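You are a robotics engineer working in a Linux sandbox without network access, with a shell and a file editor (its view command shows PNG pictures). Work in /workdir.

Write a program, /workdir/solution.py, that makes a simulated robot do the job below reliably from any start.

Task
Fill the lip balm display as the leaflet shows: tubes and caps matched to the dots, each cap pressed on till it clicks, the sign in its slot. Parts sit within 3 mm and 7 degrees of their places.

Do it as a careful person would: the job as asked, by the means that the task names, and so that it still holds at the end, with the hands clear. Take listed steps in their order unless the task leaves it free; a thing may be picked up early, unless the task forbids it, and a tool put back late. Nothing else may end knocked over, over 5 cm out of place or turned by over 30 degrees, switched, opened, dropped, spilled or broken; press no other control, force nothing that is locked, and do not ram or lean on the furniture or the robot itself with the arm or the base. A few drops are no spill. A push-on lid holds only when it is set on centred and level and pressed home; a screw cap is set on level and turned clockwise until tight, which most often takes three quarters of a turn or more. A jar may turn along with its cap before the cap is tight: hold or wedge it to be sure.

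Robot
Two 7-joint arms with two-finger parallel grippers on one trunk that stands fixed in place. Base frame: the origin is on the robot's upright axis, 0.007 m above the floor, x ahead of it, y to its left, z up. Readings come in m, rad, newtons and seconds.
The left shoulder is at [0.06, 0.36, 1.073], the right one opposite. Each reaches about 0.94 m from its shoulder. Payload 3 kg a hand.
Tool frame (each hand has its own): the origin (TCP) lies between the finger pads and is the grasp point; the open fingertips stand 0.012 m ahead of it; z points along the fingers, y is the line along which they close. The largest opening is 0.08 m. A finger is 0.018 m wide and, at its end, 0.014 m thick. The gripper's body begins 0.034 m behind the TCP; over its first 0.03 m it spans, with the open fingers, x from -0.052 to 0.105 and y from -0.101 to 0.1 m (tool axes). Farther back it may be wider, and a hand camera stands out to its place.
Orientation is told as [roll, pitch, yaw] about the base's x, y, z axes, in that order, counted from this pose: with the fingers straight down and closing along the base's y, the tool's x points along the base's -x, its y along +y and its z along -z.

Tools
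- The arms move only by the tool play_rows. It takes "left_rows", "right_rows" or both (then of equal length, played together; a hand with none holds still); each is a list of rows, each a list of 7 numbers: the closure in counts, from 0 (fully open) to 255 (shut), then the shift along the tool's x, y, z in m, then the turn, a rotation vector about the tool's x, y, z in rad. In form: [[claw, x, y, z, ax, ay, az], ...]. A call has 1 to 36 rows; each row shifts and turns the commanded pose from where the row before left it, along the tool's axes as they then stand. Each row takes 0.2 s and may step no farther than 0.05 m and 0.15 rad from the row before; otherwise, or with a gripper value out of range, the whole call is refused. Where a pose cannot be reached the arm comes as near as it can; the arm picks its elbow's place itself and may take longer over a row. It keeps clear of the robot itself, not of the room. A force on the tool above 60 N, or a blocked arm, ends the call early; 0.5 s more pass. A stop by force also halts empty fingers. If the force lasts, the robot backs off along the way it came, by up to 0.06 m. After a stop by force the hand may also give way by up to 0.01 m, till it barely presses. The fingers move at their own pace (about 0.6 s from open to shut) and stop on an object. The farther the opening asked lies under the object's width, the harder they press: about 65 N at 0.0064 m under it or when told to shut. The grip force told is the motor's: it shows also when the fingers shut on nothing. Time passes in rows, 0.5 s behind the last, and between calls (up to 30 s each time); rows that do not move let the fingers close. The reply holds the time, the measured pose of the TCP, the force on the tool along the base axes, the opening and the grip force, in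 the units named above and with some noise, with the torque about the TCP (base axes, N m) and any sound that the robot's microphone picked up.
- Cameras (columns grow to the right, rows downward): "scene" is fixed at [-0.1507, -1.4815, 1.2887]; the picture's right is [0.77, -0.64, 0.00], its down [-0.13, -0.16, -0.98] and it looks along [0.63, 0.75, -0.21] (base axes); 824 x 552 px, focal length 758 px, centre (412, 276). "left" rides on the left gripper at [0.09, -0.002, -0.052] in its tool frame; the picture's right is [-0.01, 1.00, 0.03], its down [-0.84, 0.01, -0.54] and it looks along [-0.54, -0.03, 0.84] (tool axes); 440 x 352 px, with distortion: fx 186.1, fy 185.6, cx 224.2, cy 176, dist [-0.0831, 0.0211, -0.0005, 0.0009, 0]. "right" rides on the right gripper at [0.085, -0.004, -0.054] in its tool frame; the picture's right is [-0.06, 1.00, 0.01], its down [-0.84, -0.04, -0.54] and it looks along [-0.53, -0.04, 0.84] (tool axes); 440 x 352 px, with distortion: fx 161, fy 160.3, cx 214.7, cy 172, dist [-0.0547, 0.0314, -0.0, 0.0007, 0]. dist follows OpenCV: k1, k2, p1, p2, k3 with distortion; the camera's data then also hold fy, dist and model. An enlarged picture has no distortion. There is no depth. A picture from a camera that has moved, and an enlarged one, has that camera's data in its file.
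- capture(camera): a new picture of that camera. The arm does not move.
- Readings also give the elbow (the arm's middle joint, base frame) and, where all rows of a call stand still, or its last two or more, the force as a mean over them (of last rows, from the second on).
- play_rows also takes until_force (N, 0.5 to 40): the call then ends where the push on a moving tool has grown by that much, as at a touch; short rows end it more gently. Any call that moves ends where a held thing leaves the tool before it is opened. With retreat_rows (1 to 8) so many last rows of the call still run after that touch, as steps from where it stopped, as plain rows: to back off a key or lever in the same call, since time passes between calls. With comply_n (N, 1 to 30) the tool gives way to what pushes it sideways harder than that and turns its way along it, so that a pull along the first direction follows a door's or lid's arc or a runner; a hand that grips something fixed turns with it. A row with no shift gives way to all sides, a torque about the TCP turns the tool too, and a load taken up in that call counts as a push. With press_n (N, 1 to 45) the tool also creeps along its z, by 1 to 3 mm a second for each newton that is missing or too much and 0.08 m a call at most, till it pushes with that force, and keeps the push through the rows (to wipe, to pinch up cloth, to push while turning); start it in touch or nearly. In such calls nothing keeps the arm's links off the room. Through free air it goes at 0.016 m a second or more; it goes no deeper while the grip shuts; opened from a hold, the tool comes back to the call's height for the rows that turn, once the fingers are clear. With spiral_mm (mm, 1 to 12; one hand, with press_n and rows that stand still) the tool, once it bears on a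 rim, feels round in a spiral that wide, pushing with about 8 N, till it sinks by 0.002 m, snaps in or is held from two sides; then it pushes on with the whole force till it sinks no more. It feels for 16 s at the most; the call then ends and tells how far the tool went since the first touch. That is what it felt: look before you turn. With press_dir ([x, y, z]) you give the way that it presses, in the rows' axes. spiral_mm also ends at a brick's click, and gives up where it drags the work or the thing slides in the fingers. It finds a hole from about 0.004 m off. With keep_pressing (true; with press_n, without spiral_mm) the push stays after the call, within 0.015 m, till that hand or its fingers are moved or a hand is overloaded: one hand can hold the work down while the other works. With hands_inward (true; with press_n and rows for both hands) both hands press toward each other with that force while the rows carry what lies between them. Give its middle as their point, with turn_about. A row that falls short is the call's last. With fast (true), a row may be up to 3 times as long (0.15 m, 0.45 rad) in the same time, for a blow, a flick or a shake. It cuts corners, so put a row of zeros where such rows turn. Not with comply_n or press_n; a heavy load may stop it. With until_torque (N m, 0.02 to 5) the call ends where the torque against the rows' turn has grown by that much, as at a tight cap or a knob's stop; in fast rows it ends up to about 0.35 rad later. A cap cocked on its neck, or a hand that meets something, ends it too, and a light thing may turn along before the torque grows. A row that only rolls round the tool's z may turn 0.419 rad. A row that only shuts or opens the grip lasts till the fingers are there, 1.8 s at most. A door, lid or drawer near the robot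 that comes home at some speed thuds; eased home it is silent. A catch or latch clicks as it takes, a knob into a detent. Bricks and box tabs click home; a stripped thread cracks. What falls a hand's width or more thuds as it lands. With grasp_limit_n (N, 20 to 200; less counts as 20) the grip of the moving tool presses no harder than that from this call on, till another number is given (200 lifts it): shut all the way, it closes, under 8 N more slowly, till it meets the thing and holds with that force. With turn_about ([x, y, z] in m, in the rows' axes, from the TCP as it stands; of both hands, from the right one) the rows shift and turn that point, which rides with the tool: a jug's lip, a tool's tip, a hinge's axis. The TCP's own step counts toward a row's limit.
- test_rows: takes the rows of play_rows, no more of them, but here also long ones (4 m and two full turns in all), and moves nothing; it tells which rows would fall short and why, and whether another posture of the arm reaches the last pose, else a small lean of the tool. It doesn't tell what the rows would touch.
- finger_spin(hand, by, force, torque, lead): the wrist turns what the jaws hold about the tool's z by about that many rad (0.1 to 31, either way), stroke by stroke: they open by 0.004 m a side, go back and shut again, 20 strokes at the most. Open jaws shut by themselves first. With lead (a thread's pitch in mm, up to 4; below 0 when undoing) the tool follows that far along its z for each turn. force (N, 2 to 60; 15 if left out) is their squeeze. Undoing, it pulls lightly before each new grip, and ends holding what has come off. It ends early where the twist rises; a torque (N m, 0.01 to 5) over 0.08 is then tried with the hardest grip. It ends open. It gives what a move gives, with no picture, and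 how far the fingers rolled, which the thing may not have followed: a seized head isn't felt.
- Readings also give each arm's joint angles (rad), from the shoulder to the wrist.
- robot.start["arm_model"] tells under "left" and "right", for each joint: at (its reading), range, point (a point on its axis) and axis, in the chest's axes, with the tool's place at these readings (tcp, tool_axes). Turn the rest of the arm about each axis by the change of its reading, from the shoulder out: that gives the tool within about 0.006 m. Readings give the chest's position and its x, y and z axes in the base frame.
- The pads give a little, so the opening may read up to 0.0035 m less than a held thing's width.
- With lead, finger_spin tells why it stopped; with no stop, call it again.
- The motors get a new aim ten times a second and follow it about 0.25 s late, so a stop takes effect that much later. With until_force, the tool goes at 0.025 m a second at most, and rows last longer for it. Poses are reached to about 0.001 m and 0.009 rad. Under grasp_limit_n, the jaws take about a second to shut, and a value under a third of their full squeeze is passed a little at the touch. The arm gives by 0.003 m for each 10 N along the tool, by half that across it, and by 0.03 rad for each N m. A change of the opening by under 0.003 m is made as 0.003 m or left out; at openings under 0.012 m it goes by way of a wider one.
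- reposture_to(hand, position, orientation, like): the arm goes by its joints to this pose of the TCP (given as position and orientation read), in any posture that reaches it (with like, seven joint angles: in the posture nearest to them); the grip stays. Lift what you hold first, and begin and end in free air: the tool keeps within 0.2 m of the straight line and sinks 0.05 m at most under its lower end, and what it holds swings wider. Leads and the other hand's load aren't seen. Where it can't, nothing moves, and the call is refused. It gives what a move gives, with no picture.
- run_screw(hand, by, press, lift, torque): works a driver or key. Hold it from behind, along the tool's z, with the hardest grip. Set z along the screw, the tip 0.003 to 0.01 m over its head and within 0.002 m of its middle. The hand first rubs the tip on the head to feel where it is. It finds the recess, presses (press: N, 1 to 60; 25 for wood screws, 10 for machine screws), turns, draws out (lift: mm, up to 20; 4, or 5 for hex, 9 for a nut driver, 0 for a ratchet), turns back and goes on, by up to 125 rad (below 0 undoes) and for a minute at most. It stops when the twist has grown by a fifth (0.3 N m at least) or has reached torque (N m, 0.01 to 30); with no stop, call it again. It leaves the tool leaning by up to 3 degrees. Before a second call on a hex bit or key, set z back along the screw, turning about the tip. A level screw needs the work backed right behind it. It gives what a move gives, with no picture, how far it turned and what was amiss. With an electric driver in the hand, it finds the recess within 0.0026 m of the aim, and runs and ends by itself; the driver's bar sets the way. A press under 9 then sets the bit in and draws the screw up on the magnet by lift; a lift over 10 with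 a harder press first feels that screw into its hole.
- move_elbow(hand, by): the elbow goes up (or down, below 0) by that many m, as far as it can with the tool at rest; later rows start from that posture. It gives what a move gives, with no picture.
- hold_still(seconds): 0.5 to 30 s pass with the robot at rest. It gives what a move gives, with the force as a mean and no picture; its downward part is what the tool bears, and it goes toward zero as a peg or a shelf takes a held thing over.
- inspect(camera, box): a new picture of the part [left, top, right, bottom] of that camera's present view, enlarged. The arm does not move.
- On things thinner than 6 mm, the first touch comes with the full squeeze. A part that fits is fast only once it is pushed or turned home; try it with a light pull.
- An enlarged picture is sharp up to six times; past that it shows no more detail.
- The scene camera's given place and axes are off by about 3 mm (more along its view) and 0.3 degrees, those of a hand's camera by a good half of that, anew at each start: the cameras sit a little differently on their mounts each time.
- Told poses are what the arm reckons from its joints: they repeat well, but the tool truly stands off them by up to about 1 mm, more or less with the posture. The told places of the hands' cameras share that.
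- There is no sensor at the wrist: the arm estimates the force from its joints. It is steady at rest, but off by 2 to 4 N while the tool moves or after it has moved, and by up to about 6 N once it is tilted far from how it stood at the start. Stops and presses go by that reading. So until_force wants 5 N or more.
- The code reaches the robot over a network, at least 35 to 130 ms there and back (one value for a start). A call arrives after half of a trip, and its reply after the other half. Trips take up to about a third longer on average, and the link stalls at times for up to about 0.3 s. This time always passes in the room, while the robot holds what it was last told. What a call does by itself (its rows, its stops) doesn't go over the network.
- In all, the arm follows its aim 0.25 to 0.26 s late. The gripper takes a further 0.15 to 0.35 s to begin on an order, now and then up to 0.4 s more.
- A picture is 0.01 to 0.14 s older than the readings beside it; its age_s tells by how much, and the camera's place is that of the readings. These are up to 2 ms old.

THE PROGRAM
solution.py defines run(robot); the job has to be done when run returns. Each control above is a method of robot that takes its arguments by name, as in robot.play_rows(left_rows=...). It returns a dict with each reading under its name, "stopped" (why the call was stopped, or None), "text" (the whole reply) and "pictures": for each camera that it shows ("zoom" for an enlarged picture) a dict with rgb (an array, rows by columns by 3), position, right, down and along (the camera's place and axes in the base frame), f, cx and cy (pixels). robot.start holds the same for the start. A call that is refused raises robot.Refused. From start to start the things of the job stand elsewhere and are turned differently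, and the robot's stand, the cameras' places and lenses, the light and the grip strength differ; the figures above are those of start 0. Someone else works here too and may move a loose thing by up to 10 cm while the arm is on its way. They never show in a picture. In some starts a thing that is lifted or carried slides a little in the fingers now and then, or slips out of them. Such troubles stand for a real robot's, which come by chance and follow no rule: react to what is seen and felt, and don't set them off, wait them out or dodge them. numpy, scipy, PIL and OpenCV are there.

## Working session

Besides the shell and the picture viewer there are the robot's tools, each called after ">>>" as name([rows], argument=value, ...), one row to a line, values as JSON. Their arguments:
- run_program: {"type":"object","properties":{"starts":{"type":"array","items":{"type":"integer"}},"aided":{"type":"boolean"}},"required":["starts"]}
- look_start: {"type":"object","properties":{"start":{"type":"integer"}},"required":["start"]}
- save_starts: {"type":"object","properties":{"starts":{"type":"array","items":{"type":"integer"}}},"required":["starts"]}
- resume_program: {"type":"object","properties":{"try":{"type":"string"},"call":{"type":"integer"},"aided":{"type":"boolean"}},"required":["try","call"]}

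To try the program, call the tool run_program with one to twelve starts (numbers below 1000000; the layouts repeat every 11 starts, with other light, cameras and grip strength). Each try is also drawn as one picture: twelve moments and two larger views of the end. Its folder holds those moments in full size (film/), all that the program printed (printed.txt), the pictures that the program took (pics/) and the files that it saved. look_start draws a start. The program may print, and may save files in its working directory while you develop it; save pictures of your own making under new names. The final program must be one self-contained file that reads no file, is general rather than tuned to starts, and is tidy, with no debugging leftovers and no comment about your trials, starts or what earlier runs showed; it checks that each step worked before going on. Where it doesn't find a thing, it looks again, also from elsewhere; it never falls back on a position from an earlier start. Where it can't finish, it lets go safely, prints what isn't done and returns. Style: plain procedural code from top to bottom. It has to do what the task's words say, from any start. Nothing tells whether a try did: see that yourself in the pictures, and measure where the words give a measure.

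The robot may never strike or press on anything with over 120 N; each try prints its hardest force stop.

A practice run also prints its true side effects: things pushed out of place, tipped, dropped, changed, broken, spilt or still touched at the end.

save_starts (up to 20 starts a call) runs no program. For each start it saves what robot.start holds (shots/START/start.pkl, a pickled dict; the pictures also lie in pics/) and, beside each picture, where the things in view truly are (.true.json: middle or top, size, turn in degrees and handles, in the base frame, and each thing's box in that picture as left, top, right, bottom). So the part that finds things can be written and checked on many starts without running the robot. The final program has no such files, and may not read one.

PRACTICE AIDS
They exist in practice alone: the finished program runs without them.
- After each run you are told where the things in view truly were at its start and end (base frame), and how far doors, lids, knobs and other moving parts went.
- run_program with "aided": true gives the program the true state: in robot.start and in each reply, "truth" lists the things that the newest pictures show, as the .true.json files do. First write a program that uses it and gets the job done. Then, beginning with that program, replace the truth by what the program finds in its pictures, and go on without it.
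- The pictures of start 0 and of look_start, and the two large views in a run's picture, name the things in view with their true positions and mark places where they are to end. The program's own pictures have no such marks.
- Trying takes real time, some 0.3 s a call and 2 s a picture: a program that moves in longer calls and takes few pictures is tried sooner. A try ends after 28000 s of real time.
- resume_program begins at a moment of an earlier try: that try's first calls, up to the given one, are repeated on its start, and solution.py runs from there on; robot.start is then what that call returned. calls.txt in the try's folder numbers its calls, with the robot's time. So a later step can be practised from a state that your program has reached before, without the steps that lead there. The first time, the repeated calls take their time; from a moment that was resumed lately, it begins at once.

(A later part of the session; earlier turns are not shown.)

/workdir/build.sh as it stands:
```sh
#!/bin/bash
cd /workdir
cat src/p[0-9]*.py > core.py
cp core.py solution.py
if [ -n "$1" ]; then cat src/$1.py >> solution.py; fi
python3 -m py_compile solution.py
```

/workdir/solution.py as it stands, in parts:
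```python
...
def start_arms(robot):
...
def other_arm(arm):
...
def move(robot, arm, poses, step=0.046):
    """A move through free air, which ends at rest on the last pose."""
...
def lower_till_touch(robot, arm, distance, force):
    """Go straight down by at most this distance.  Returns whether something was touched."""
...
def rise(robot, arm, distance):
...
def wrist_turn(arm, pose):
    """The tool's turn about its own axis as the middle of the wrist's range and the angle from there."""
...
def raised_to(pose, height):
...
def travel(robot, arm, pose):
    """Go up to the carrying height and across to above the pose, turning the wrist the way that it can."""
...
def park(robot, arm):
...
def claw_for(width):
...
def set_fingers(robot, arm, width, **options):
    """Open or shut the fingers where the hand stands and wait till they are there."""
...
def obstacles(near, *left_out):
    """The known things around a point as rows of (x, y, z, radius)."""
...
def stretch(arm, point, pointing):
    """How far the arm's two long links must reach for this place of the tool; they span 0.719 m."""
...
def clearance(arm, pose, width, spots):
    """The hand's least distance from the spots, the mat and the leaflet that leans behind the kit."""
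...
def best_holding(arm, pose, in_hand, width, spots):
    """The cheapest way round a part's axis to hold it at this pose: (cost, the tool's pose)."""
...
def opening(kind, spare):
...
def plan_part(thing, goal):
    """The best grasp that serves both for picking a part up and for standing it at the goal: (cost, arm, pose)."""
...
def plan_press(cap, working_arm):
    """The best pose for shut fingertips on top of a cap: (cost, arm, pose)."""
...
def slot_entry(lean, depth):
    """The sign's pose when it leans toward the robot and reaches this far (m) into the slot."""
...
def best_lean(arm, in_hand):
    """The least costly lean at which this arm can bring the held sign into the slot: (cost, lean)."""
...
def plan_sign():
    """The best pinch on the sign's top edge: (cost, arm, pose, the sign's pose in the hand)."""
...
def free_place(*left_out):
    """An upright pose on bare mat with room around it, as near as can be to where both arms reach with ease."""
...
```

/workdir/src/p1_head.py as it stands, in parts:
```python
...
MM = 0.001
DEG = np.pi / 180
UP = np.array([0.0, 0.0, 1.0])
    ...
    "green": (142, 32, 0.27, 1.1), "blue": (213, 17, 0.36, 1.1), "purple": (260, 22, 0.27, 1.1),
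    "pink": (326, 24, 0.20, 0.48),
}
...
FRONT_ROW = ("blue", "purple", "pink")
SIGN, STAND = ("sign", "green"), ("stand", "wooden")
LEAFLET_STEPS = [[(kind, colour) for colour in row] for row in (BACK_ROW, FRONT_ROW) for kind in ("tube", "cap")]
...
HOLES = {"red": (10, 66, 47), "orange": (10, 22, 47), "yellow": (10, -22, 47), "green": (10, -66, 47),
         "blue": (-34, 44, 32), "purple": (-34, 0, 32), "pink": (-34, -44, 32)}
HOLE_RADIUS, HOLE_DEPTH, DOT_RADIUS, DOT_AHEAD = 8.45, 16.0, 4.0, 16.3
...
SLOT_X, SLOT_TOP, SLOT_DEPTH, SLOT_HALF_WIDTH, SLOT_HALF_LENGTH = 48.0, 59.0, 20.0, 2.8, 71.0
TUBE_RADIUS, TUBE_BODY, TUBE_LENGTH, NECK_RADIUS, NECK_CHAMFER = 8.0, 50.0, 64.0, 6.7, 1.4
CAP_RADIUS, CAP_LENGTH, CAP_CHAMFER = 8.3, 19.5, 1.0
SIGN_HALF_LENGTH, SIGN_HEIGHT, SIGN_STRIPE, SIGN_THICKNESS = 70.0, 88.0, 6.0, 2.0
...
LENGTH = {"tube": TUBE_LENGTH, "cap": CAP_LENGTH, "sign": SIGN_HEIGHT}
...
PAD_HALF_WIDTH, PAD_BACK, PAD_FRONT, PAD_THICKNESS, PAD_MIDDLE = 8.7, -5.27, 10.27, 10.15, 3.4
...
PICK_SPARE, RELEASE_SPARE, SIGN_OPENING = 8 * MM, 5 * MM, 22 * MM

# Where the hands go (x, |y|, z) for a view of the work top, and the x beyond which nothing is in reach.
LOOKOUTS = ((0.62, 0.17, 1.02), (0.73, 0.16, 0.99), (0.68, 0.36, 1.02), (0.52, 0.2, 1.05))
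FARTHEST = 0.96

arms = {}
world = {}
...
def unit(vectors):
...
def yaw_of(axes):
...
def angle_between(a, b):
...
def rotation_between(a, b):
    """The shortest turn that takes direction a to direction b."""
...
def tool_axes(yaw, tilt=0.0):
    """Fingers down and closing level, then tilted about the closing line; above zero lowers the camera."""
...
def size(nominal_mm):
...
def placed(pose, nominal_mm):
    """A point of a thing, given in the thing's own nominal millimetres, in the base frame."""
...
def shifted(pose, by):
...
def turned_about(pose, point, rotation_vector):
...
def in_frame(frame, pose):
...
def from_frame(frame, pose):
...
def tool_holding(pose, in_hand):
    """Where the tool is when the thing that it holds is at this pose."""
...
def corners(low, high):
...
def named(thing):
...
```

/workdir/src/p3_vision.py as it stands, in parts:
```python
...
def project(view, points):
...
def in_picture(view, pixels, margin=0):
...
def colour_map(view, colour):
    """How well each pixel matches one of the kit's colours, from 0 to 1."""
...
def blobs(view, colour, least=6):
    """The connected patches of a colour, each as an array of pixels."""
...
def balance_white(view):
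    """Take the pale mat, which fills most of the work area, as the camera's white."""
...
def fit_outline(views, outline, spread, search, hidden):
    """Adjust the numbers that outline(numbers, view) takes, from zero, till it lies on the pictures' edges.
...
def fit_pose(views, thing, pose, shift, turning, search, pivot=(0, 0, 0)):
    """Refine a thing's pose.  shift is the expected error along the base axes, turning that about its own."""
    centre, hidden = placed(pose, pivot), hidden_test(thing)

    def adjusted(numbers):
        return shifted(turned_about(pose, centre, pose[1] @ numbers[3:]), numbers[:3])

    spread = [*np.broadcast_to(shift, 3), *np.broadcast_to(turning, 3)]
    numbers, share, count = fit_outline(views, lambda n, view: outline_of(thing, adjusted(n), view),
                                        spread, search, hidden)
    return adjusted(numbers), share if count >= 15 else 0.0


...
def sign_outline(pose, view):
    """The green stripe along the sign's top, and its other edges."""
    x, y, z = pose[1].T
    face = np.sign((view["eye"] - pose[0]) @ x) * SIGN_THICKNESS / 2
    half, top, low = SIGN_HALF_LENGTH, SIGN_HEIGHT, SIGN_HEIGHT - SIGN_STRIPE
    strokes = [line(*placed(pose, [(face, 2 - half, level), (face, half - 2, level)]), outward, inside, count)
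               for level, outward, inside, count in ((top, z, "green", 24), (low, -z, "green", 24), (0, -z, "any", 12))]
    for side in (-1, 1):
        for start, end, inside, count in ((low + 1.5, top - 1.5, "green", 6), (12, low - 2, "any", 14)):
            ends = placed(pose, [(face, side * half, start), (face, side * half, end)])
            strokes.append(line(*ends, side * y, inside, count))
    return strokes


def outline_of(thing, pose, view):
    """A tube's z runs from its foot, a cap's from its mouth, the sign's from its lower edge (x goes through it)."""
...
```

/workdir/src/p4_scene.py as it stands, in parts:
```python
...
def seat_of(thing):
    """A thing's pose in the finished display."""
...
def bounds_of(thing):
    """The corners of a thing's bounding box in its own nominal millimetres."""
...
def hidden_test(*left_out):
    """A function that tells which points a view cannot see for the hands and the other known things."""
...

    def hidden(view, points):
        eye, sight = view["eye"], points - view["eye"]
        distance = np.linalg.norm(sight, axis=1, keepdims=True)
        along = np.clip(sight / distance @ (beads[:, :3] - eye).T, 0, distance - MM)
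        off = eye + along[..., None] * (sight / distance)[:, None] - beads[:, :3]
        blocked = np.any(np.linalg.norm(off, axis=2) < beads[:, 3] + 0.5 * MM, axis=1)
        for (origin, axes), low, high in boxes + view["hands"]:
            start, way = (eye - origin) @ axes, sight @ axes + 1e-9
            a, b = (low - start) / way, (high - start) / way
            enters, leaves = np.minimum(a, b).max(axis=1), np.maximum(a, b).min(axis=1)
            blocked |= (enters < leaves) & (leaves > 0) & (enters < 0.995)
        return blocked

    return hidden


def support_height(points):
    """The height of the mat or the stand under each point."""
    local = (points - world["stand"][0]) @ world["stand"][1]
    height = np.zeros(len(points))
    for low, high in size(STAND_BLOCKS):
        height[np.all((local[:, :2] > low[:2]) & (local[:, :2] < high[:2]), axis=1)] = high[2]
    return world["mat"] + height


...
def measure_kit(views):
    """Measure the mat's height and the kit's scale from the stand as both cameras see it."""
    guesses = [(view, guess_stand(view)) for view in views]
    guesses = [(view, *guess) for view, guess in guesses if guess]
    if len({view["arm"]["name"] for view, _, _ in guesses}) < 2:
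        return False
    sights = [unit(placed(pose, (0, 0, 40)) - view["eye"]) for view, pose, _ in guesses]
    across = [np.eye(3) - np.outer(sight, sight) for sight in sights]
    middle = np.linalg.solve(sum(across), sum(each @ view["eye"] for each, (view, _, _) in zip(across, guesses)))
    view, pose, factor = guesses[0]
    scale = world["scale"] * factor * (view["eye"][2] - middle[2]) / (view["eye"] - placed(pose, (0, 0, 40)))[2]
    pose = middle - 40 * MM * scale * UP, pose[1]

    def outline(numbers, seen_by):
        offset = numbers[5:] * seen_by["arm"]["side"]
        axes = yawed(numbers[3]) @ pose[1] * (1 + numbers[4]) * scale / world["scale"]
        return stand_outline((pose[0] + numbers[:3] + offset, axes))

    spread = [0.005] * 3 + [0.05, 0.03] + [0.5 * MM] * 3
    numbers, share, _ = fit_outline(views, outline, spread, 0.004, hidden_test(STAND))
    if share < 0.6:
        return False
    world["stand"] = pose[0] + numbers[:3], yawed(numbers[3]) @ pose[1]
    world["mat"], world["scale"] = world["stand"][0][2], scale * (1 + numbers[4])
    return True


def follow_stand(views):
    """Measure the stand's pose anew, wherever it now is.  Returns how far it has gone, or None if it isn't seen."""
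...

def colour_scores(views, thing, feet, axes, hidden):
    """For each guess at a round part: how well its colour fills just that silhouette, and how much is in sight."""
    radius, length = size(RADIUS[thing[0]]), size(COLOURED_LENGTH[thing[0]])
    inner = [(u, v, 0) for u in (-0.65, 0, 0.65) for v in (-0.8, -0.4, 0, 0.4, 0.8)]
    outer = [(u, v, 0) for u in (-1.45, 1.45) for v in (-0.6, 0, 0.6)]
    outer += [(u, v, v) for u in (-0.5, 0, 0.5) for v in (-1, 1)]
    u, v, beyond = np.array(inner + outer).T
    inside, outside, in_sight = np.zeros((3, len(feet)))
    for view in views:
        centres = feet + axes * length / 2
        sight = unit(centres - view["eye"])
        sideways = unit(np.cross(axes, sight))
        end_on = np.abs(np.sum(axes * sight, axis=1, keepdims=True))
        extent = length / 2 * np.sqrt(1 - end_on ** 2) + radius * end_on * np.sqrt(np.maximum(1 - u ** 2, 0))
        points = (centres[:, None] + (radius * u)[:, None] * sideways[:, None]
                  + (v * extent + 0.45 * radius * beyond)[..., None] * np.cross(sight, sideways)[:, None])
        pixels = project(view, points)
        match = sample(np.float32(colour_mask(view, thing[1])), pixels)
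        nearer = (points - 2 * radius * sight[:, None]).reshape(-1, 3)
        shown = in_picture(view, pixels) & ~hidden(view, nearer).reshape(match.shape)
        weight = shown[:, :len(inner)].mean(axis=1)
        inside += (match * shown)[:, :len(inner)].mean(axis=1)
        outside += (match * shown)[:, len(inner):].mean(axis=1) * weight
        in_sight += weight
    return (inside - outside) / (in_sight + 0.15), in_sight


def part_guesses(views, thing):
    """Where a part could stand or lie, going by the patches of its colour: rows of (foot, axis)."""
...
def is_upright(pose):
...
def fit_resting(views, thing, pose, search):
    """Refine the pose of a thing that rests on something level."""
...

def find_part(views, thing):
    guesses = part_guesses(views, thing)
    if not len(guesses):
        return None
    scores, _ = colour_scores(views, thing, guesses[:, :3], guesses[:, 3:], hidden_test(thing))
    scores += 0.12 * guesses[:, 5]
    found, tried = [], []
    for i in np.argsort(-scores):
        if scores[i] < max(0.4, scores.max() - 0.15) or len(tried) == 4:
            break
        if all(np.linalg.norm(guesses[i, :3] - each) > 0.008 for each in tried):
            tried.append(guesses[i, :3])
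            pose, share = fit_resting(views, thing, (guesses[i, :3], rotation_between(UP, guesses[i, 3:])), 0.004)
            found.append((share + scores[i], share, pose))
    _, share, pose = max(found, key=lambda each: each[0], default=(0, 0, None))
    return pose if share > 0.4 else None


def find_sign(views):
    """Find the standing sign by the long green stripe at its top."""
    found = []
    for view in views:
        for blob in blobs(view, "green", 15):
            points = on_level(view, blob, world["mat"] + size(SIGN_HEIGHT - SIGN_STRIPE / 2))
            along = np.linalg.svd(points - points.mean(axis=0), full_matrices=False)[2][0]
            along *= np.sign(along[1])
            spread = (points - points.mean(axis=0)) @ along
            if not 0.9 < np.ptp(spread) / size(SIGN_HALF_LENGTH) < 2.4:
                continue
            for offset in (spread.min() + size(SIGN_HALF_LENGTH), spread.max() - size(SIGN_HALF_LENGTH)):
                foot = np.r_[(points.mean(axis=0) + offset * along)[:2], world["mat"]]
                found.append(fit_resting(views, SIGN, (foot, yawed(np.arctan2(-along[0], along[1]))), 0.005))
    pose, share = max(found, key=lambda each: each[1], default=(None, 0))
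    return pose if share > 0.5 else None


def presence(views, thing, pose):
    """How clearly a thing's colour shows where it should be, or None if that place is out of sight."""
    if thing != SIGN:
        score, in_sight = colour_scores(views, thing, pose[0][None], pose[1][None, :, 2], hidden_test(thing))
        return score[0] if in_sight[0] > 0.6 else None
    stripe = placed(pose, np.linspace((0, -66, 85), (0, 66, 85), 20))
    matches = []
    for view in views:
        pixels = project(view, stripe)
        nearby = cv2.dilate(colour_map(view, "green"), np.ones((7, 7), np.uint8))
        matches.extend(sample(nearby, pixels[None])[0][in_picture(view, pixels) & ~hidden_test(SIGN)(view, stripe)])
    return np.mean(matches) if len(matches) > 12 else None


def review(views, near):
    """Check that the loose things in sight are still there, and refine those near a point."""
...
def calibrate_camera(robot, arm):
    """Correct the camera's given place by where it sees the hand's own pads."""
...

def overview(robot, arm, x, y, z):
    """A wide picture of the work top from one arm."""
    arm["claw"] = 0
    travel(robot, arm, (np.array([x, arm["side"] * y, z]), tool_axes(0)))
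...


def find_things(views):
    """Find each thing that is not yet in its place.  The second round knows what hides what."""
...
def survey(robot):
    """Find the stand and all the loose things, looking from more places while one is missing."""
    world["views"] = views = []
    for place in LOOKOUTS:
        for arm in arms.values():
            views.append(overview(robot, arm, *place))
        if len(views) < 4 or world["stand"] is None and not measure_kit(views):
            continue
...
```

```bash
cd /workdir && python3 - <<'EOF'
p=open('src/p1_head.py').read()
p=p.replace('''"pink": (326, 24, 0.20, 0.48),''','''"pink": (326, 24, 0.20, 0.48), "stripe": (160, 32, 0.17, 1.1),''')
p=p.replace('''SIGN, STAND = ("sign", "green")''','''SIGN, STAND = ("sign", "stripe")''')
p=p.replace('''# Where the hands go (x, |y|, z) for a view of the work top, and the x beyond which nothing is in reach.
LOOKOUTS = ((0.62, 0.17, 1.02), (0.73, 0.16, 0.99), (0.68, 0.36, 1.02), (0.52, 0.2, 1.05))
''','''# Where the hands go (x, |y|, z) to search the work top, with the band of x that they look at from there,
# and the x beyond which nothing is in reach.
LOOKOUTS = (((0.63, 0.16, 1.02), (0.67, 0.92)), ((0.73, 0.28, 1.0), (0.67, 0.92)),
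            ((0.56, 0.22, 1.03), (0.52, 0.78)), ((0.76, 0.15, 1.03), (0.70, 0.98)), ((0.64, 0.42, 1.04), (0.55, 0.95)))
''')
open('src/p1_head.py','w').write(p)
p=open('src/p3_vision.py').read()
p=p.replace('''((top, z, "green", 24), (low, -z, "green", 24), (0, -z, "any", 12))]''','''((top, z, "stripe", 24), (low, -z, "stripe", 24), (0, -z, "any", 8))]''').replace('''top - 1.5, "green", 6)''','''top - 1.5, "stripe", 6)''')
p=p.replace('''    centre, hidden = placed(pose, pivot), hidden_test(thing)
''','''    centre, hidden = placed(pose, pivot), hidden_test(thing)
    inner = placed(pose, np.linspace(bounds_of(thing), bounds_of(thing).mean(axis=0), 3).reshape(-1, 3))
    views = [view for view in views if in_picture(view, project(view, inner)).any()]
    if not views:
        return pose, 0.0
''')
open('src/p3_vision.py','w').write(p)
p=open('src/p4_scene.py').read()
a=p.index("    def hidden(view, points):"); b=p.index("def support_height")
p=p[:a]+'''    def hidden(view, points):
        sight, to_beads = points - view["eye"], beads[:, :3] - view["eye"]
        distance = np.linalg.norm(sight, axis=1, keepdims=True)
        along = sight / distance @ to_beads.T
        near = np.sum(to_beads ** 2, axis=1) - along ** 2 < (beads[:, 3] + 0.5 * MM) ** 2
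        poses, lows, highs = zip(*boxes, *view["hands"])
        origins, axes = (np.array(each) for each in zip(*poses))
        starts, ways = (view["eye"] - origins)[:, None] @ axes, sight @ axes + 1e-9
        a, b = (np.array(lows)[:, None] - starts) / ways, (np.array(highs)[:, None] - starts) / ways
        enters, leaves = np.minimum(a, b).max(axis=2), np.maximum(a, b).min(axis=2)
        return (np.any(near & (along > 0) & (along < distance + 4 * MM), axis=1)
                | np.any((enters < leaves) & (leaves > 0) & (enters < 0.995), axis=0))

    return hidden


'''+p[b:]
p=p.replace('''def colour_scores(views, thing, feet, axes, hidden):''','''def colour_scores(views, thing, feet, axes, hidden=None):''')
p=p.replace('''        nearer = (points - 2 * radius * sight[:, None]).reshape(-1, 3)
        shown = in_picture(view, pixels) & ~hidden(view, nearer).reshape(match.shape)
''','''        shown = in_picture(view, pixels)
        if hidden and shown.any():
            shown[shown] = ~hidden(view, (points - radius * sight[:, None])[shown])
''')
a=p.index("def find_part("); b=p.index("def find_sign")
p=p[:a]+'''def find_part(views, thing):
    guesses = part_guesses(views, thing)
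    if not len(guesses):
        return None
    scores, _ = colour_scores(views, thing, guesses[:, :3], guesses[:, 3:])
    guesses = guesses[np.argsort(-scores - 0.2 * guesses[:, 5])[:80]]
    scores, in_sight = colour_scores(views, thing, guesses[:, :3], guesses[:, 3:], hidden_test(thing))
    scores += 0.12 * guesses[:, 5] - 0.15 * np.clip(2 - in_sight, 0, 2)
    found, tried = [], []
    for i in np.argsort(-scores):
        if scores[i] < max(0.3, scores.max() - 0.12) or len(tried) == 3:
            break
        if all(np.linalg.norm(guesses[i, :3] - each) > 0.006 for each in tried):
            tried.append(guesses[i, :3])
            pose, share = fit_resting(views, thing, (guesses[i, :3], rotation_between(UP, guesses[i, 3:])), 0.004)
            found.append((share + scores[i], share, pose))
    _, share, pose = max(found, key=lambda each: each[0], default=(0, 0, None))
    return pose if share > 0.3 else None


'''+p[b:]
p=p.replace('blobs(view, "green", 15)','blobs(view, "stripe", 15)').replace('colour_map(view, "green")','colour_map(view, "stripe")')
a=p.index("def overview"); b=p.index("def find_things")
p=p[:a]+'''def overview(robot, arm, place, band):
    """Three pictures side by side of a band of the work top."""
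    arm["claw"] = 0
    travel(robot, arm, (np.multiply(place, (1, arm["side"], 1)), tool_axes(0)))
    views = []
    for aside in (0.0, -0.22, 0.22):
        y = arm["at"][0][1] + aside
        frame = np.array([(band[0], y, 0), (band[1], y, 0.09), (band[1], y - 0.13, 0.03), (band[1], y + 0.13, 0.03)])
        views.append(look(robot, arm, frame + world["mat"] * UP, 0.005))
        if world["stand"] is None and aside == 0:
            balance_white(views[0])
    return views


'''+p[b:]
p=p.replace('''    for place in LOOKOUTS:
        for arm in arms.values():
            views.append(overview(robot, arm, *place))
        if len(views) < 4 or''','''    for number, lookout in enumerate(LOOKOUTS):
        for arm in arms.values():
            views += overview(robot, arm, *lookout)
        if number == 0 or''')
p=p.replace("[0.5 * MM] * 3","[1.2 * MM] * 3")
p=p.replace('''    numbers, share, _ = fit_outline(views, outline, spread''','''    numbers, share, _ = fit_outline([view for view, _, _ in guesses], outline, spread''')
open('src/p4_scene.py','w').write(p)
EOF
cat > src/p6_steps.py <<'EOF'


# ---------------------------------------------------------------- handling

def look_at(robot, arm, poses, margin=0.01):
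    """A picture that frames these things, given as {thing: pose}."""
    return look(robot, arm, np.concatenate([placed(pose, bounds_of(thing)) for thing, pose in poses.items()]), margin)


def approach(robot, arm, thing, grasp, width):
    """Bring the open hand down to a grasp, looking twice on the way, and correct it by what is seen."""
    park(robot, other_arm(arm))
    planned = world["loose"][thing]
    arm["claw"] = claw_for(width)
    travel(robot, arm, grasp)
    around = planned[0] + 0.03 * UP + corners((-0.08, -0.08, 0), (0.08, 0.08, 0))
    review([look(robot, arm, np.r_[around, placed(planned, bounds_of(thing))])], planned[0])
    for height in (0.03, 0.0):
        seen = world["loose"][thing]
        if thing == SIGN:
            grasp = from_frame(seen, in_frame(planned, grasp))
        else:
            grasp = shifted(grasp, np.subtract(*[placed(pose, (0, 0, LENGTH[thing[0]] * 0.7)) for pose in (seen, planned)]))
        planned = seen
        if clearance(arm, grasp, width, obstacles(seen[0], thing)) < 0.5 * MM:
            raise RuntimeError(f"there is no room for the hand at the {named(thing)}")
        if height:
            move(robot, arm, [raised_to(grasp, arm["aim"][0][2] - 0.01), shifted(grasp, height * UP)], 0.03)
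            pose, share = fit_resting([look_at(robot, arm, {thing: seen}, 0.012)], thing, seen, 0.005)
            if share < 0.4:
                raise RuntimeError(f"the {named(thing)} is not under the hand")
            world["loose"][thing] = pose
    play(robot, arm, [shifted(arm["aim"], (grasp[0] - arm["at"][0]) * (1, 1, 0) - 0.004 * UP)], still=1)
    if lower_till_touch(robot, arm, arm["aim"][0][2] - grasp[0][2], 8) and arm["at"][0][2] > grasp[0][2] + 3 * MM:
        raise RuntimeError(f"the hand met something on its way down to the {named(thing)}")


def take(robot, arm, thing, in_hand=None):
    """Shut the fingers on the thing between them and lift it clear."""
    set_fingers(robot, arm, 0.0, grasp_limit_n=22)
    if not 0.6 < arm["width"] / opening(thing[0], 0) < (5 if thing == SIGN else 1.2):
        raise RuntimeError(f"the fingers did not close on the {named(thing)}")
    pose = world["loose"].pop(thing)
    if in_hand is None:
        place, axes = in_frame(arm["at"], pose)
        in_hand = place * (1, 0, 1), rotation_between(axes[:, 2], unit(axes[:, 2] * (1, 0, 1))) @ axes
    arm["held"], arm["in_hand"] = thing, in_hand
    way = pose[1][:, 2] if is_upright(pose) else UP
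    move(robot, arm, [shifted(arm["aim"], 0.03 * way)], 0.006)


def let_go(robot, arm, width):
    arm["held"] = None
    set_fingers(robot, arm, width)


def measure_in_hand(arm, view):
    """Find how a part sits between the pads, which hold it in their middle plane but may have let it slide."""
    thing, hidden = arm["held"], hidden_test(arm["held"])
    before = from_frame(view["tool"], arm["in_hand"])
    x, y, z = view["tool"][1].T
    axis, pads = before[1][:, 2], view["tool"][0] + PAD_MIDDLE * MM * z

    def adjusted(pose, numbers):
        return shifted(turned_about(pose, pads, numbers[3] * y), numbers[:3] @ [x, y, z])

    results = []
    for slide, swing in sorted(product((0, -6, -12, 6, -20), (0, -12, 12)), key=lambda each: np.abs(each).sum()):
        start = shifted(turned_about(before, pads, swing * DEG * y), slide * MM * axis)
        numbers, share, _ = fit_outline([view], lambda n, _: outline_of(thing, adjusted(start, n), view),
                                        (2 * MM, 0.5 * MM, 2 * MM, 0.04), 0.003, hidden)
        results.append((share, adjusted(start, numbers)))
        if share > 0.8:
            break
    share, pose = max(results, key=lambda each: each[0])
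    if share < 0.45:
        raise RuntimeError(f"the {named(thing)} is not seen in the hand")
    arm["in_hand"] = in_frame(view["tool"], pose)


def straight_over(arm, point):
    """The tool's pose that brings the held part upright with its lower end at this point."""
    axes = arm["aim"][1]
    axis = axes @ arm["in_hand"][1][:, 2]
    if angle_between(axis, UP) > 1.2 * DEG:
        axes = rotation_between(axis, UP) @ axes
    return point - axes @ arm["in_hand"][0], axes


def carry_over(robot, arm, goal):
    """Carry the held part to above an upright pose, with the hand turned so that it has room there."""
    thing = arm["held"]
    spots = obstacles(goal[0], thing, ("tube", thing[1]))
    _, tool = best_holding(arm, goal, arm["in_hand"], opening(thing[0], RELEASE_SPARE), spots)
    if tool is None:
        raise RuntimeError(f"the {named(thing)} cannot be put in place as it is held")
    travel(robot, arm, tool)


def held_pose(arm):
    return from_frame(arm["at"], arm["in_hand"])


def check_stand(view):
    """Measure the stand anew.  Returns whether it is still where the hand was sent for it."""
    gone = follow_stand([view])
    if gone is None:
        raise RuntimeError("the stand is not seen")
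    return gone < 0.008


def measure_standing(view, thing):
    """The pose of a tube or a cap in the display, where it may lean a little."""
    pose, share = fit_pose([view], thing, seat_of(thing), (MM, MM, MM) if thing[0] == "tube" else 2.5 * MM,
                           (0.04, 0.04, 0), 0.005)
    if share < 0.45:
        raise RuntimeError(f"the {named(thing)} is not seen in its place")
    return pose


def mouth_of(thing, view=None):
    """Where a part's lower end goes in: the hole's mouth for a tube, the top of its tube for a cap."""
    tube = "tube", thing[1]
    if thing == tube:
        return placed(world["stand"], HOLES[thing[1]])
    return placed(measure_standing(view, tube) if view else seat_of(tube), (0, 0, TUBE_LENGTH))


def line_up(robot, arm):
    """Hold the part just over its hole or tube, correcting by sight.  Returns that mouth's place."""
    thing = arm["held"]
    for _ in range(3):
        move(robot, arm, [straight_over(arm, mouth_of(thing) + 0.007 * UP)], 0.03)
        view = look_at(robot, arm, {STAND: world["stand"], thing: held_pose(arm)}, 0.0)
        if not check_stand(view):
            raise RuntimeError("the stand has moved")
        if thing[0] == "cap":
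            view = look_at(robot, arm, {thing: held_pose(arm), ("tube", thing[1]): seat_of(("tube", thing[1]))}, 0.004)
        measure_in_hand(arm, view)
        mouth = mouth_of(thing, view)
        off = mouth - held_pose(arm)[0]
        if angle_between(held_pose(arm)[1][:, 2], UP) < 2.5 * DEG and -0.012 < off[2] < -0.004:
            break
    for _ in range(2):
        off = mouth - held_pose(arm)[0]
        if np.linalg.norm(off[:2]) > 0.2 * MM:
            play(robot, arm, [shifted(arm["aim"], off * (1, 1, 0) - 1.6 * MM * UP)], still=2)
    return mouth


def push_in(robot, arm, mouth, depth):
    """Lower the held thing till it touches.  Returns whether it went in below the mouth by about this depth."""
    for force in (6, 10):
        lower_till_touch(robot, arm, held_pose(arm)[0][2] - mouth[2] + depth + 4 * MM, force)
        reached = mouth[2] - held_pose(arm)[0][2]
        if reached < 2 * MM or reached > depth - 2.5 * MM:
            break
    return reached > depth - 2.5 * MM


def feel_in(robot, arm):
    """Search for the opening in a small spiral under a light push."""
    down = (-UP @ arm["aim"][1]).tolist()
    play(robot, arm, [], still=3, press_n=9, spiral_mm=3, press_dir=down)
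    arm["aim"] = arm["at"][0], arm["aim"][1]


def fit_part(robot, arm):
    """Put the held tube into its hole, or the held cap on its tube, and let go."""
    thing = arm["held"]
    for _ in range(3):
        carry_over(robot, arm, seat_of(thing))
        view = look_at(robot, arm, {STAND: world["stand"], thing: held_pose(arm)})
        measure_in_hand(arm, view)
        if check_stand(view):
            break
    review([view], seat_of(thing)[0])
    depth = size(HOLE_DEPTH if thing[0] == "tube" else TUBE_LENGTH - TUBE_BODY - 1)
    for attempt in range(4):
        mouth = line_up(robot, arm)
        if push_in(robot, arm, mouth, depth):
            break
        if attempt:
            feel_in(robot, arm)
            if push_in(robot, arm, mouth, depth):
                break
        rise(robot, arm, max(mouth[2] - held_pose(arm)[0][2], 0) + 0.01)
    else:
        raise RuntimeError(f"the {named(thing)} would not go in")
    let_go(robot, arm, opening(thing[0], RELEASE_SPARE))
    world["done"].add(thing)
    rise(robot, arm, 0.035)


def confirm_seated(robot, arm, thing, tolerance):
    """Look whether a tube or cap is down in its place.  Returns its pose."""
    try:
        pose = measure_standing(look_at(robot, arm, {thing: seat_of(thing)}, 0.012), thing)
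        if pose[0][2] - seat_of(thing)[0][2] > tolerance:
            raise RuntimeError(f"the {named(thing)} stands too high")
    except RuntimeError:
        world["done"].discard(thing)
        raise
    return pose


def press_cap(robot, working_arm, cap):
    """Press a cap down with the shut fingertips, harder in stages, till it clicks."""
    _, arm, tool = plan_press(cap, working_arm)
    if tool is None:
        raise RuntimeError(f"the {named(cap)} cannot be reached for pressing")
    park(robot, other_arm(arm))
    above = shifted(tool, 0.03 * UP)
    if Rotation.from_matrix(arm["aim"][1].T @ tool[1]).magnitude() > 0.3 or np.linalg.norm(arm["aim"][0] - above[0]) > 0.03:
        travel(robot, arm, tool)
    move(robot, arm, [above], 0.03)
    seen = confirm_seated(robot, arm, cap, 0.005)
    tool = shifted(tool, placed(seen, (0, 0, CAP_LENGTH)) - placed(seat_of(cap), (0, 0, CAP_LENGTH)))
    arm["claw"] = 255
    move(robot, arm, [above, above, shifted(tool, 0.004 * UP)], 0.01)
    unloaded, clicks = arm["force"][2], world["clicks"]
    if not lower_till_touch(robot, arm, 0.014, 6):
        raise RuntimeError(f"the fingertips missed the {named(cap)}")
    # The arm gives twice as much along the tool as across it; this way of giving yields an upright push.
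    give = -0.15 * MM * (UP + tool[1][:, 2] * tool[1][2, 2])
    start = arm["aim"]
    for _ in range(9):
        push = arm["force"][2] - unloaded
        if world["clicks"] > clicks or push > 49:
            break
        if play(robot, arm, [shifted(arm["aim"], give * min(11, 52 - push))], 0.0012, still=2):
            break
    play(robot, arm, [start, shifted(start, 0.03 * UP)], 0.006, still=2)
    if world["clicks"] == clicks:
        raise RuntimeError(f"the {named(cap)} did not click")
    world["clicked"].add(cap)


def set_down(robot, arm, goal):
    """Stand the held part upright on the mat and let go."""
    thing = arm["held"]
    carry_over(robot, arm, goal)
    view = look_at(robot, arm, {thing: held_pose(arm), ("cap", "red"): goal}, 0.03)
    measure_in_hand(arm, view)
    review([view], goal[0])
    move(robot, arm, [straight_over(arm, goal[0] + 0.007 * UP)], 0.03)
    measure_in_hand(arm, look_at(robot, arm, {thing: held_pose(arm)}))
    move(robot, arm, [straight_over(arm, goal[0] + 0.004 * UP)])
    lower_till_touch(robot, arm, 0.012, 5)
    world["loose"][thing] = np.r_[held_pose(arm)[0][:2], world["mat"]], np.eye(3)
    let_go(robot, arm, opening(thing[0], PICK_SPARE))
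    rise(robot, arm, 0.035)


def do_part(robot, candidates):
    """Bring one of these parts into the display, by way of the mat if no one grasp serves for the whole way."""
    plans = []
    for thing in candidates:
        plans.append((*plan_part(thing, seat_of(thing)), thing))
        if plans[-1][0] < 4:
            break
    cost, arm, grasp, thing = min(plans, key=lambda plan: plan[0])
    goal = None
    if cost > 6 and thing not in world["relayed"]:
        place = free_place(thing)
        relay = plan_part(thing, place)
        if relay[0] + 3 < cost:
            (cost, arm, grasp), goal = relay, place
    if cost == np.inf:
        raise RuntimeError(f"no grasp was found for the {named(thing)}")
    approach(robot, arm, thing, grasp, opening(thing[0], PICK_SPARE))
    take(robot, arm, thing)
    if goal:
        set_down(robot, arm, goal)
        world["relayed"].add(thing)
        return
    clicks = world["clicks"]
    fit_part(robot, arm)
    if thing[0] == "tube":
        confirm_seated(robot, arm, thing, 0.003)
    elif world["clicks"] > clicks:
        world["clicked"].add(thing)
    else:
        press_cap(robot, arm, thing)


# ---------------------------------------------------------------- the sign

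def watch_slot(robot, watcher):
    """Put the free hand's camera in front of the stand."""
    place = placed(world["stand"], (0, 0, 0)) + (-0.21, watcher["side"] * 0.11, 0.17)
    toward = seat_of(SIGN)[0] - place
    watcher["claw"] = 0
    travel(robot, watcher, (place, tool_axes(np.arctan2(toward[1], toward[0]), 0.25)))


def view_of_sign(robot, arm, pose):
    """A picture of the sign and the stand.  Its camera is shifted to agree with the stand's known pose."""
    view = look_at(robot, arm, {STAND: world["stand"], SIGN: pose}, 0.008)
    seen, share = fit_pose([view], STAND, world["stand"], 0.003, (0, 0, 0.01), 0.004)
    if share < 0.5:
        raise RuntimeError("the stand is not seen")
    view["eye"] = view["eye"] + seat_of(SIGN)[0] - placed(seen, (SLOT_X, 0, SLOT_TOP - SLOT_DEPTH))
    return view


def measure_sign_in_hand(robot, arm):
    """Find how the sign sits between the pads from the front, and the stand from the holding hand."""
    if not check_stand(look_at(robot, arm, {STAND: world["stand"]})):
        return False
    before = held_pose(arm)
    view = view_of_sign(robot, other_arm(arm), before)
    hidden, (x, y, z) = hidden_test(SIGN), before[1].T

    def adjusted(numbers):
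        return shifted(turned_about(before, arm["at"][0], numbers[2] * x), numbers[0] * y + numbers[1] * z)

    numbers, share, _ = fit_outline([view], lambda n, _: sign_outline(adjusted(n), view), (0.006, 0.006, 0.1), 0.012, hidden)
    if share < 0.4:
        raise RuntimeError("the sign is not seen in the hand")
    arm["in_hand"] = in_frame(arm["at"], adjusted(numbers))
    return True


def insert_sign(robot, arm):
    """Lower the held sign into its slot, leaning if the arm cannot reach otherwise, and let go."""
    for _ in range(3):
        cost, lean = best_lean(arm, arm["in_hand"])
        if cost == np.inf:
            raise RuntimeError("the slot is out of reach")
        travel(robot, arm, tool_holding(slot_entry(lean, 0), arm["in_hand"]))
        watch_slot(robot, other_arm(arm))
        if measure_sign_in_hand(robot, arm):
            break
    depth = size(SLOT_DEPTH) if lean < 4 * DEG else size(2 * SLOT_HALF_WIDTH - SIGN_THICKNESS - 0.6) / np.tan(lean)
    for aside in (0, 0, 1.2, -1.2, 2.4, -2.4):
        move(robot, arm, [tool_holding(slot_entry(lean, -0.008), arm["in_hand"])], 0.02)
        if not measure_sign_in_hand(robot, arm):
            raise RuntimeError("the stand has moved")
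        entry = shifted(slot_entry(lean, 0), aside * MM * world["stand"][1][:, 1])
        move(robot, arm, [tool_holding(shifted(entry, 0.005 * entry[1][:, 2]), arm["in_hand"])])
        play(robot, arm, [shifted(arm["aim"], entry[0] + 0.003 * entry[1][:, 2] - held_pose(arm)[0])], still=2)
        way = -(0.003 + depth + 0.004 * (lean < 4 * DEG)) * entry[1][:, 2]
        play(robot, arm, [shifted(arm["aim"], way)], 0.004, until_force=6)
        reached = (entry[0] - held_pose(arm)[0]) @ entry[1][:, 2]
        if reached > min(depth - 3 * MM, 0.012):
            break
        move(robot, arm, [shifted(arm["aim"], (max(reached, 0) + 0.008) * entry[1][:, 2])], 0.01)
    else:
        raise RuntimeError("the sign would not go into its slot")
    world["loose"][SIGN] = held_pose(arm)
    let_go(robot, arm, SIGN_OPENING)
    move(robot, arm, [shifted(arm["aim"], 0.035 * entry[1][:, 2])], 0.01)


def do_sign(robot):
    """Move the sign into its slot and look whether it stands right; if not, it is taken again from there."""
    cost, arm, grasp, in_hand = plan_sign()
    if cost == np.inf:
        raise RuntimeError("no grasp was found for the sign")
    approach(robot, arm, SIGN, grasp, SIGN_OPENING)
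    take(robot, arm, SIGN, in_hand)
    insert_sign(robot, arm)
    views = [view_of_sign(robot, each, world["loose"][SIGN]) for each in arms.values()]
    fits = [fit_pose(views, SIGN, start, (0.003, 0.002, 0.008), (0.03, 0.15, 0.02), 0.008)
            for start in (world["loose"][SIGN], seat_of(SIGN))]
    pose, share = max(fits, key=lambda each: each[1])
    if share < 0.4:
        raise RuntimeError("the sign is not seen in its slot")
    world["loose"][SIGN] = pose
    off = placed(pose, (0, 0, SIGN_HEIGHT / 2)) - placed(seat_of(SIGN), (0, 0, SIGN_HEIGHT / 2))
    if np.linalg.norm(off) < 2.5 * MM and angle_between(pose[1][:, 2], UP) < 5.5 * DEG:
        del world["loose"][SIGN]
        world["done"].add(SIGN)


# ---------------------------------------------------------------- the job

def is_finished(thing):
    return thing in world["done"] and (thing[0] != "cap" or thing in world["clicked"])


def work_on(robot, things):
    """Take one of these things a step toward its place."""
    unpressed = [thing for thing in things if thing in world["done"]]
    found = [thing for thing in things if thing in world["loose"]]
    if unpressed:
        press_cap(robot, None, unpressed[0])
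    elif not found:
        raise RuntimeError("not found: " + ", ".join(named(thing) for thing in things))
    elif found == [SIGN]:
        do_sign(robot)
    else:
        do_part(robot, sorted(found, key=lambda thing: thing not in world["relayed"]))


def clear_hands(robot):
    """Set down whatever is held and draw both hands back."""
    for arm in sorted(arms.values(), key=lambda each: each["held"] is not None):
        try:
            if arm["held"] and arm["held"] != SIGN:
                set_down(robot, arm, free_place())
            elif not arm["held"] and 0.5 * MM < arm["width"] < 0.02 and arm["claw"] == 255:
                let_go(robot, arm, arm["width"] + PICK_SPARE)
            park(robot, arm)
        except (RuntimeError, robot.Refused) as trouble:
            print("While clearing the hands:", trouble)


def run(robot):
    # The mat's height and the kit's scale begin as rough guesses, which the first survey replaces.
    world.update(mat=0.75, scale=1.0, stand=None, far=0.0, loose={}, done=set(), clicked=set(), relayed=set(), clicks=0)
    start_arms(robot)
    surveyed, troubles = False, 0
    for step in LEAFLET_STEPS:
        for _ in range(3 * len(step) + 8):
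            remaining = [thing for thing in step if not is_finished(thing)]
            if not remaining:
                break
            try:
                if not surveyed:
                    for arm in arms.values():
                        if not arm["camera_shift"].any():
                            calibrate_camera(robot, arm)
                    survey(robot)
                    surveyed = True
                work_on(robot, remaining)
            except (RuntimeError, robot.Refused) as trouble:
                print("Trouble:", trouble)
                troubles, surveyed = troubles + 1, False
                clear_hands(robot)
                if troubles > 5:
                    break
        if not all(is_finished(thing) for thing in step):
            break
    clear_hands(robot)
    missing = [named(thing) for step in LEAFLET_STEPS for thing in step if not is_finished(thing)]
    print("Not done: " + ", ".join(missing) if missing else "The display is filled.")
EOF
cat > src/debug.py <<'EOF'


# ================================================================ DEBUG (not part of the final program)
import pickle, time, traceback, copy
np.set_printoptions(precision=2, suppress=True, linewidth=200)
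SNAPS, LAST = [], {}
def _log(*a): print(f"[{LAST.get('clock', 0):.0f}]", *a)
_note = note
def note(reply):
    LAST['clock'] = reply['clock']
    if 'truth' in reply: LAST['truth'] = reply['truth']
    first = reply['text'].split('\n')
    odd = [l for l in first if any(k in l.lower() for k in ('click', 'thud', 'sound', 'short', 'left the', 'leaves', 'crack', 'heard'))]
    if odd: _log('   REPLY', [l[:200] for l in odd])
    elif reply['stopped'] and 'force on the tool changed' not in reply['stopped']: _log('   STOP', reply['stopped'])
    _note(reply)
_look = look
def look(robot, arm, points, margin=0.01):
    v = _look(robot, arm, points, margin)
    SNAPS.append(copy.deepcopy(({k: x for k, x in world.items() if k != 'views'}, arms, arm['name'], traceback.extract_stack()[-3].name + '>' + traceback.extract_stack()[-2].name, LAST.get('clock'))))
    return v
def _wrap(name, show):
    f = globals()[name]
    def g(*a, **k):
        r = f(*a, **k)
        try:
            s = show(r, *a, **k)
            if s: _log(name, f'#{len(SNAPS) - 1}', s)
        except Exception as e: _log(name, 'show failed', repr(e))
        return r
    globals()[name] = g
def _tool(arm, pose):
    if pose is None: return 'None'
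    z = pose[1][:, 2]
    return f"{arm['name']} p={pose[0] * 1e3} spin={np.degrees(sum(wrist_turn(arm, pose))):.0f} tilt={np.degrees(angle_between(z, -UP)):.0f} stretch={stretch(arm, pose[0], z):.3f}"
def _inhand(arm):
    p, R = arm['in_hand']; return f"in_hand={p * 1e3} ang={np.degrees(np.arctan2(R[0, 2], -R[2, 2])):.1f}"
_wrap('calibrate_camera', lambda r, robot, arm: f"{arm['name']} {arm['camera_shift'] * 1e3}")
_wrap('survey', lambda r, robot: f"mat={world['mat']:.4f} k={world['scale']:.4f} stand={world['stand'][0] * 1e3} {np.degrees(yaw_of(world['stand'][1])):.1f} loose={len(world['loose'])} lying={[t for t, p in world['loose'].items() if not is_upright(p)]}")
_wrap('plan_part', lambda r, thing, goal: f"{thing} cost={r[0]:.1f} {_tool(r[1], r[2])}")
_wrap('plan_press', lambda r, cap, w: f"{cap} cost={r[0]:.1f} {_tool(r[1], r[2])}")
_wrap('plan_sign', lambda r: f"cost={r[0]:.1f} {_tool(r[1], r[2])} {r[3][0] * 1e3} lean={np.degrees(best_lean(r[1], r[3])[1]):.0f}")
_wrap('take', lambda r, robot, arm, thing, in_hand=None: f"{thing} w={arm['width'] * 1e3:.1f} {_inhand(arm)}")
_wrap('measure_in_hand', lambda r, arm, view: _inhand(arm))
_wrap('measure_sign_in_hand', lambda r, robot, arm: f"{r} {_inhand(arm)}")
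_wrap('line_up', lambda r, robot, arm: f"off={(held_pose(arm)[0] - r) * 1e3} vs seat={(r - mouth_of(arm['held'])) * 1e3} {_tool(arm, arm['at'])}")
_wrap('push_in', lambda r, robot, arm, mouth, depth: f"{r} off={(held_pose(arm)[0] - mouth) / world['scale'] * 1e3} F={arm['force']}")
_wrap('feel_in', lambda r, robot, arm: 'spiral')
_wrap('confirm_seated', lambda r, robot, arm, thing, tol: f"{thing} {(r[0] - seat_of(thing)[0]) * 1e3} {np.degrees(r[1][:2, 2])}")
_wrap('press_cap', lambda r, robot, w, cap: f"{cap} ok")
_wrap('do_sign', lambda r, robot: 'done' if SIGN in world['done'] else f"not right {(world['loose'][SIGN][0] - seat_of(SIGN)[0]) * 1e3} {np.degrees(world['loose'][SIGN][1][:2, 2])}")
_play = play
def play(robot, arm, poses, step=0.046, still=0, **options):
    r = _play(robot, arm, poses, step, still, **options)
    if step == 0.0012: _log('   press', arm['force'], arm['at'][0] * 1e3)
    return r
_run = run
def run(robot):
    t = time.time()
    try: _run(robot)
    finally:
        pickle.dump(SNAPS, open('snaps.pkl', 'wb')); _log('real', round(time.time() - t), 'cpu', round(time.process_time()), 'pictures', len(SNAPS))
EOF
./build.sh debug && cat >> solution.py <<'EOF'
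LEAFLET_STEPS = [[("tube", "red")], [("cap", "red")], [SIGN]]
EOF
```

```text
(no output)
```

>>> run_program(starts=[1])

```text
start 1: the program ran to its end; ended at 406 s after 285 calls; force stops 0; side effects: none; picture: runs/007_start1/film.png
truly, at the start (base frame, m): lip balm display stand middle [0.787, -0.039, 0.786], turned -98.0 degrees; open lip balm tube middle [0.794, 0.172, 0.789], turned 98.0 degrees; open lip balm tube middle [0.839, 0.158, 0.789], turned -33.0 degrees; open lip balm tube middle [0.757, 0.129, 0.789], turned 79.0 degrees; open lip balm tube middle [0.818, 0.133, 0.789], turned 124.0 degrees; open lip balm tube middle [0.829, 0.277, 0.789], turned -45.0 degrees; open lip balm tube middle [0.846, 0.187, 0.789], turned 54.0 degrees; open lip balm tube middle [0.782, 0.236, 0.789], turned -155.0 degrees; header sign middle [0.872, -0.28, 0.8], turned 86.0 degrees; lip balm cap middle [0.733, -0.292, 0.768], turned -12.0 degrees; lip balm cap middle [0.793, -0.263, 0.768], turned 147.0 degrees; lip balm cap middle [0.815, -0.284, 0.768], turned -39.0 degrees; lip balm cap middle [0.801, -0.331, 0.768], turned -44.0 degrees; lip balm cap middle [0.812, -0.215, 0.768], turned 47.0 degrees; lip balm cap middle [0.741, -0.205, 0.768], turned -52.0 degrees; lip balm cap middle [0.751, -0.338, 0.768], turned 105.0 degrees
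truly, at the end (base frame, m): lip balm display stand middle [0.787, -0.039, 0.786], turned -98.0 degrees; open lip balm tube middle [0.805, 0.021, 0.814], turned 129.0 degrees; open lip balm tube middle [0.839, 0.158, 0.789], turned -33.0 degrees; open lip balm tube middle [0.757, 0.129, 0.789], turned 79.0 degrees; open lip balm tube middle [0.818, 0.133, 0.789], turned 124.0 degrees; open lip balm tube middle [0.829, 0.277, 0.789], turned -45.0 degrees; open lip balm tube middle [0.846, 0.187, 0.789], turned 54.0 degrees; open lip balm tube middle [0.782, 0.236, 0.789], turned -155.0 degrees; header sign middle [0.872, -0.28, 0.8], turned 86.0 degrees; lip balm cap middle [0.805, 0.021, 0.84], turned -79.0 degrees; lip balm cap middle [0.793, -0.263, 0.768], turned 147.0 degrees; lip balm cap middle [0.815, -0.284, 0.768], turned -39.0 degrees; lip balm cap middle [0.801, -0.331, 0.768], turned -44.0 degrees; lip balm cap middle [0.812, -0.215, 0.768], turned 47.0 degrees; lip balm cap middle [0.741, -0.205, 0.768], turned -52.0 degrees; lip balm cap middle [0.751, -0.338, 0.768], turned 105.0 degrees
red') cost=3.2 right p=[807.17  21.38 866.19] spin=30 tilt=15 stretch=0.701
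Trouble: the red cap is not seen in its place
[252] survey #77 mat=0.7591 k=0.9433 stand=[786.23 -40.24 758.15] -8.0 loose=14 lying=[]
[252] plan_part #77 ('cap', 'red') cost=4.7 right p=[804.63  20.68 849.73] spin=60 tilt=20 stretch=0.695
[277] take #79 ('cap', 'red') w=15.2 in_hand=[ 3.95 -0.   15.71] ang=-19.6
[279] measure_in_hand #80 in_hand=[ 5.32  0.06 16.05] ang=-30.8
[282] measure_in_hand #82 in_hand=[ 4.99 -0.16 16.41] ang=-31.4
[285] line_up #82 off=[-0.17 -0.43  6.28] vs seat=[-0.9  -0.38 -3.31] right p=[800.7  17.1 867.2] spin=40 tilt=30 stretch=0.657
[288] push_in #82 True off=[  0.33  -0.34 -10.5 ] F=[-0.5  0.4  6.6]
[293] plan_press #82 ('cap', 'red') cost=3.2 right p=[807.19  21.61 866.06] spin=30 tilt=15 stretch=0.701
[296] confirm_seated #83 ('cap', 'red') [ 0.32  0.19 -1.77] [0.18 0.41]
[302]    press [-1.1  0.5  4.7] [808.1  22.2 864.4]
[304]    press [-2.1 -0.1  9.6] [809.3  22.8 864.5]
[305]    press [-2.6 -0.3 13.3] [810.3  23.3 864.2]
[307]    press [-3.  -0.4 16.9] [810.7  23.6 864.2]
[308]    press [-3.  -0.6 20.2] [811.4  24.1 864.3]
[310]    press [-2.4 -0.6 25.1] [813.   24.2 864.6]
[311]    press [-2.1 -0.6 29.1] [813.8  24.8 864.2]
[313]    press [-2.3 -0.2 32.1] [815.   26.1 864.3]
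[315]    press [-2.1 -0.3 35.7] [815.4  26.4 864.2]
Trouble: the red cap did not click
[335] survey #95 mat=0.7591 k=0.9433 stand=[786.22 -40.34 758.28] -8.0 loose=13 lying=[]
[335] plan_press #95 ('cap', 'red') cost=5.9 left p=[807.54  18.1  866.14] spin=-30 tilt=10 stretch=0.700
[349] confirm_seated #96 ('cap', 'red') [-0.38  1.12 -2.74] [0.79 0.27]
[354]    press [ 0.  -0.8  6.4] [808.4  19.  864.4]
[356]    press [-0.6 -1.  10.9] [809.   18.6 863.8]
[357]    press [-1.9 -0.5 12.5] [809.8  17.9 863.9]
[359]    press [-1.3  0.1 17.2] [809.8  17.4 863.8]
[361]    press [-4.3  0.8 21. ] [810.5  17.1 863.5]
[362]    press [-4.4  1.1 24.6] [810.6  16.6 863.4]
[364]    press [-4.  -1.6 30.4] [811.7  15.7 863.4]
[365]    press [-4.2 -1.2 35.7] [812.3  15.1 863.1]
[367]    REPLY ['heard: snap']
[367]    press [-4.7 -2.3 38.6] [813.1  14.8 862.9]
Trouble: the red cap did not click
[387] survey #108 mat=0.7591 k=0.9433 stand=[786.48 -40.38 758.31] -8.1 loose=13 lying=[]
[387] plan_press #108 ('cap', 'red') cost=6.0 left p=[807.83  18.05 866.17] spin=-30 tilt=10 stretch=0.700
Trouble: the red cap is not seen in its place
Not done: red cap, sign
[406] real 363 cpu 41 pictures 110
```

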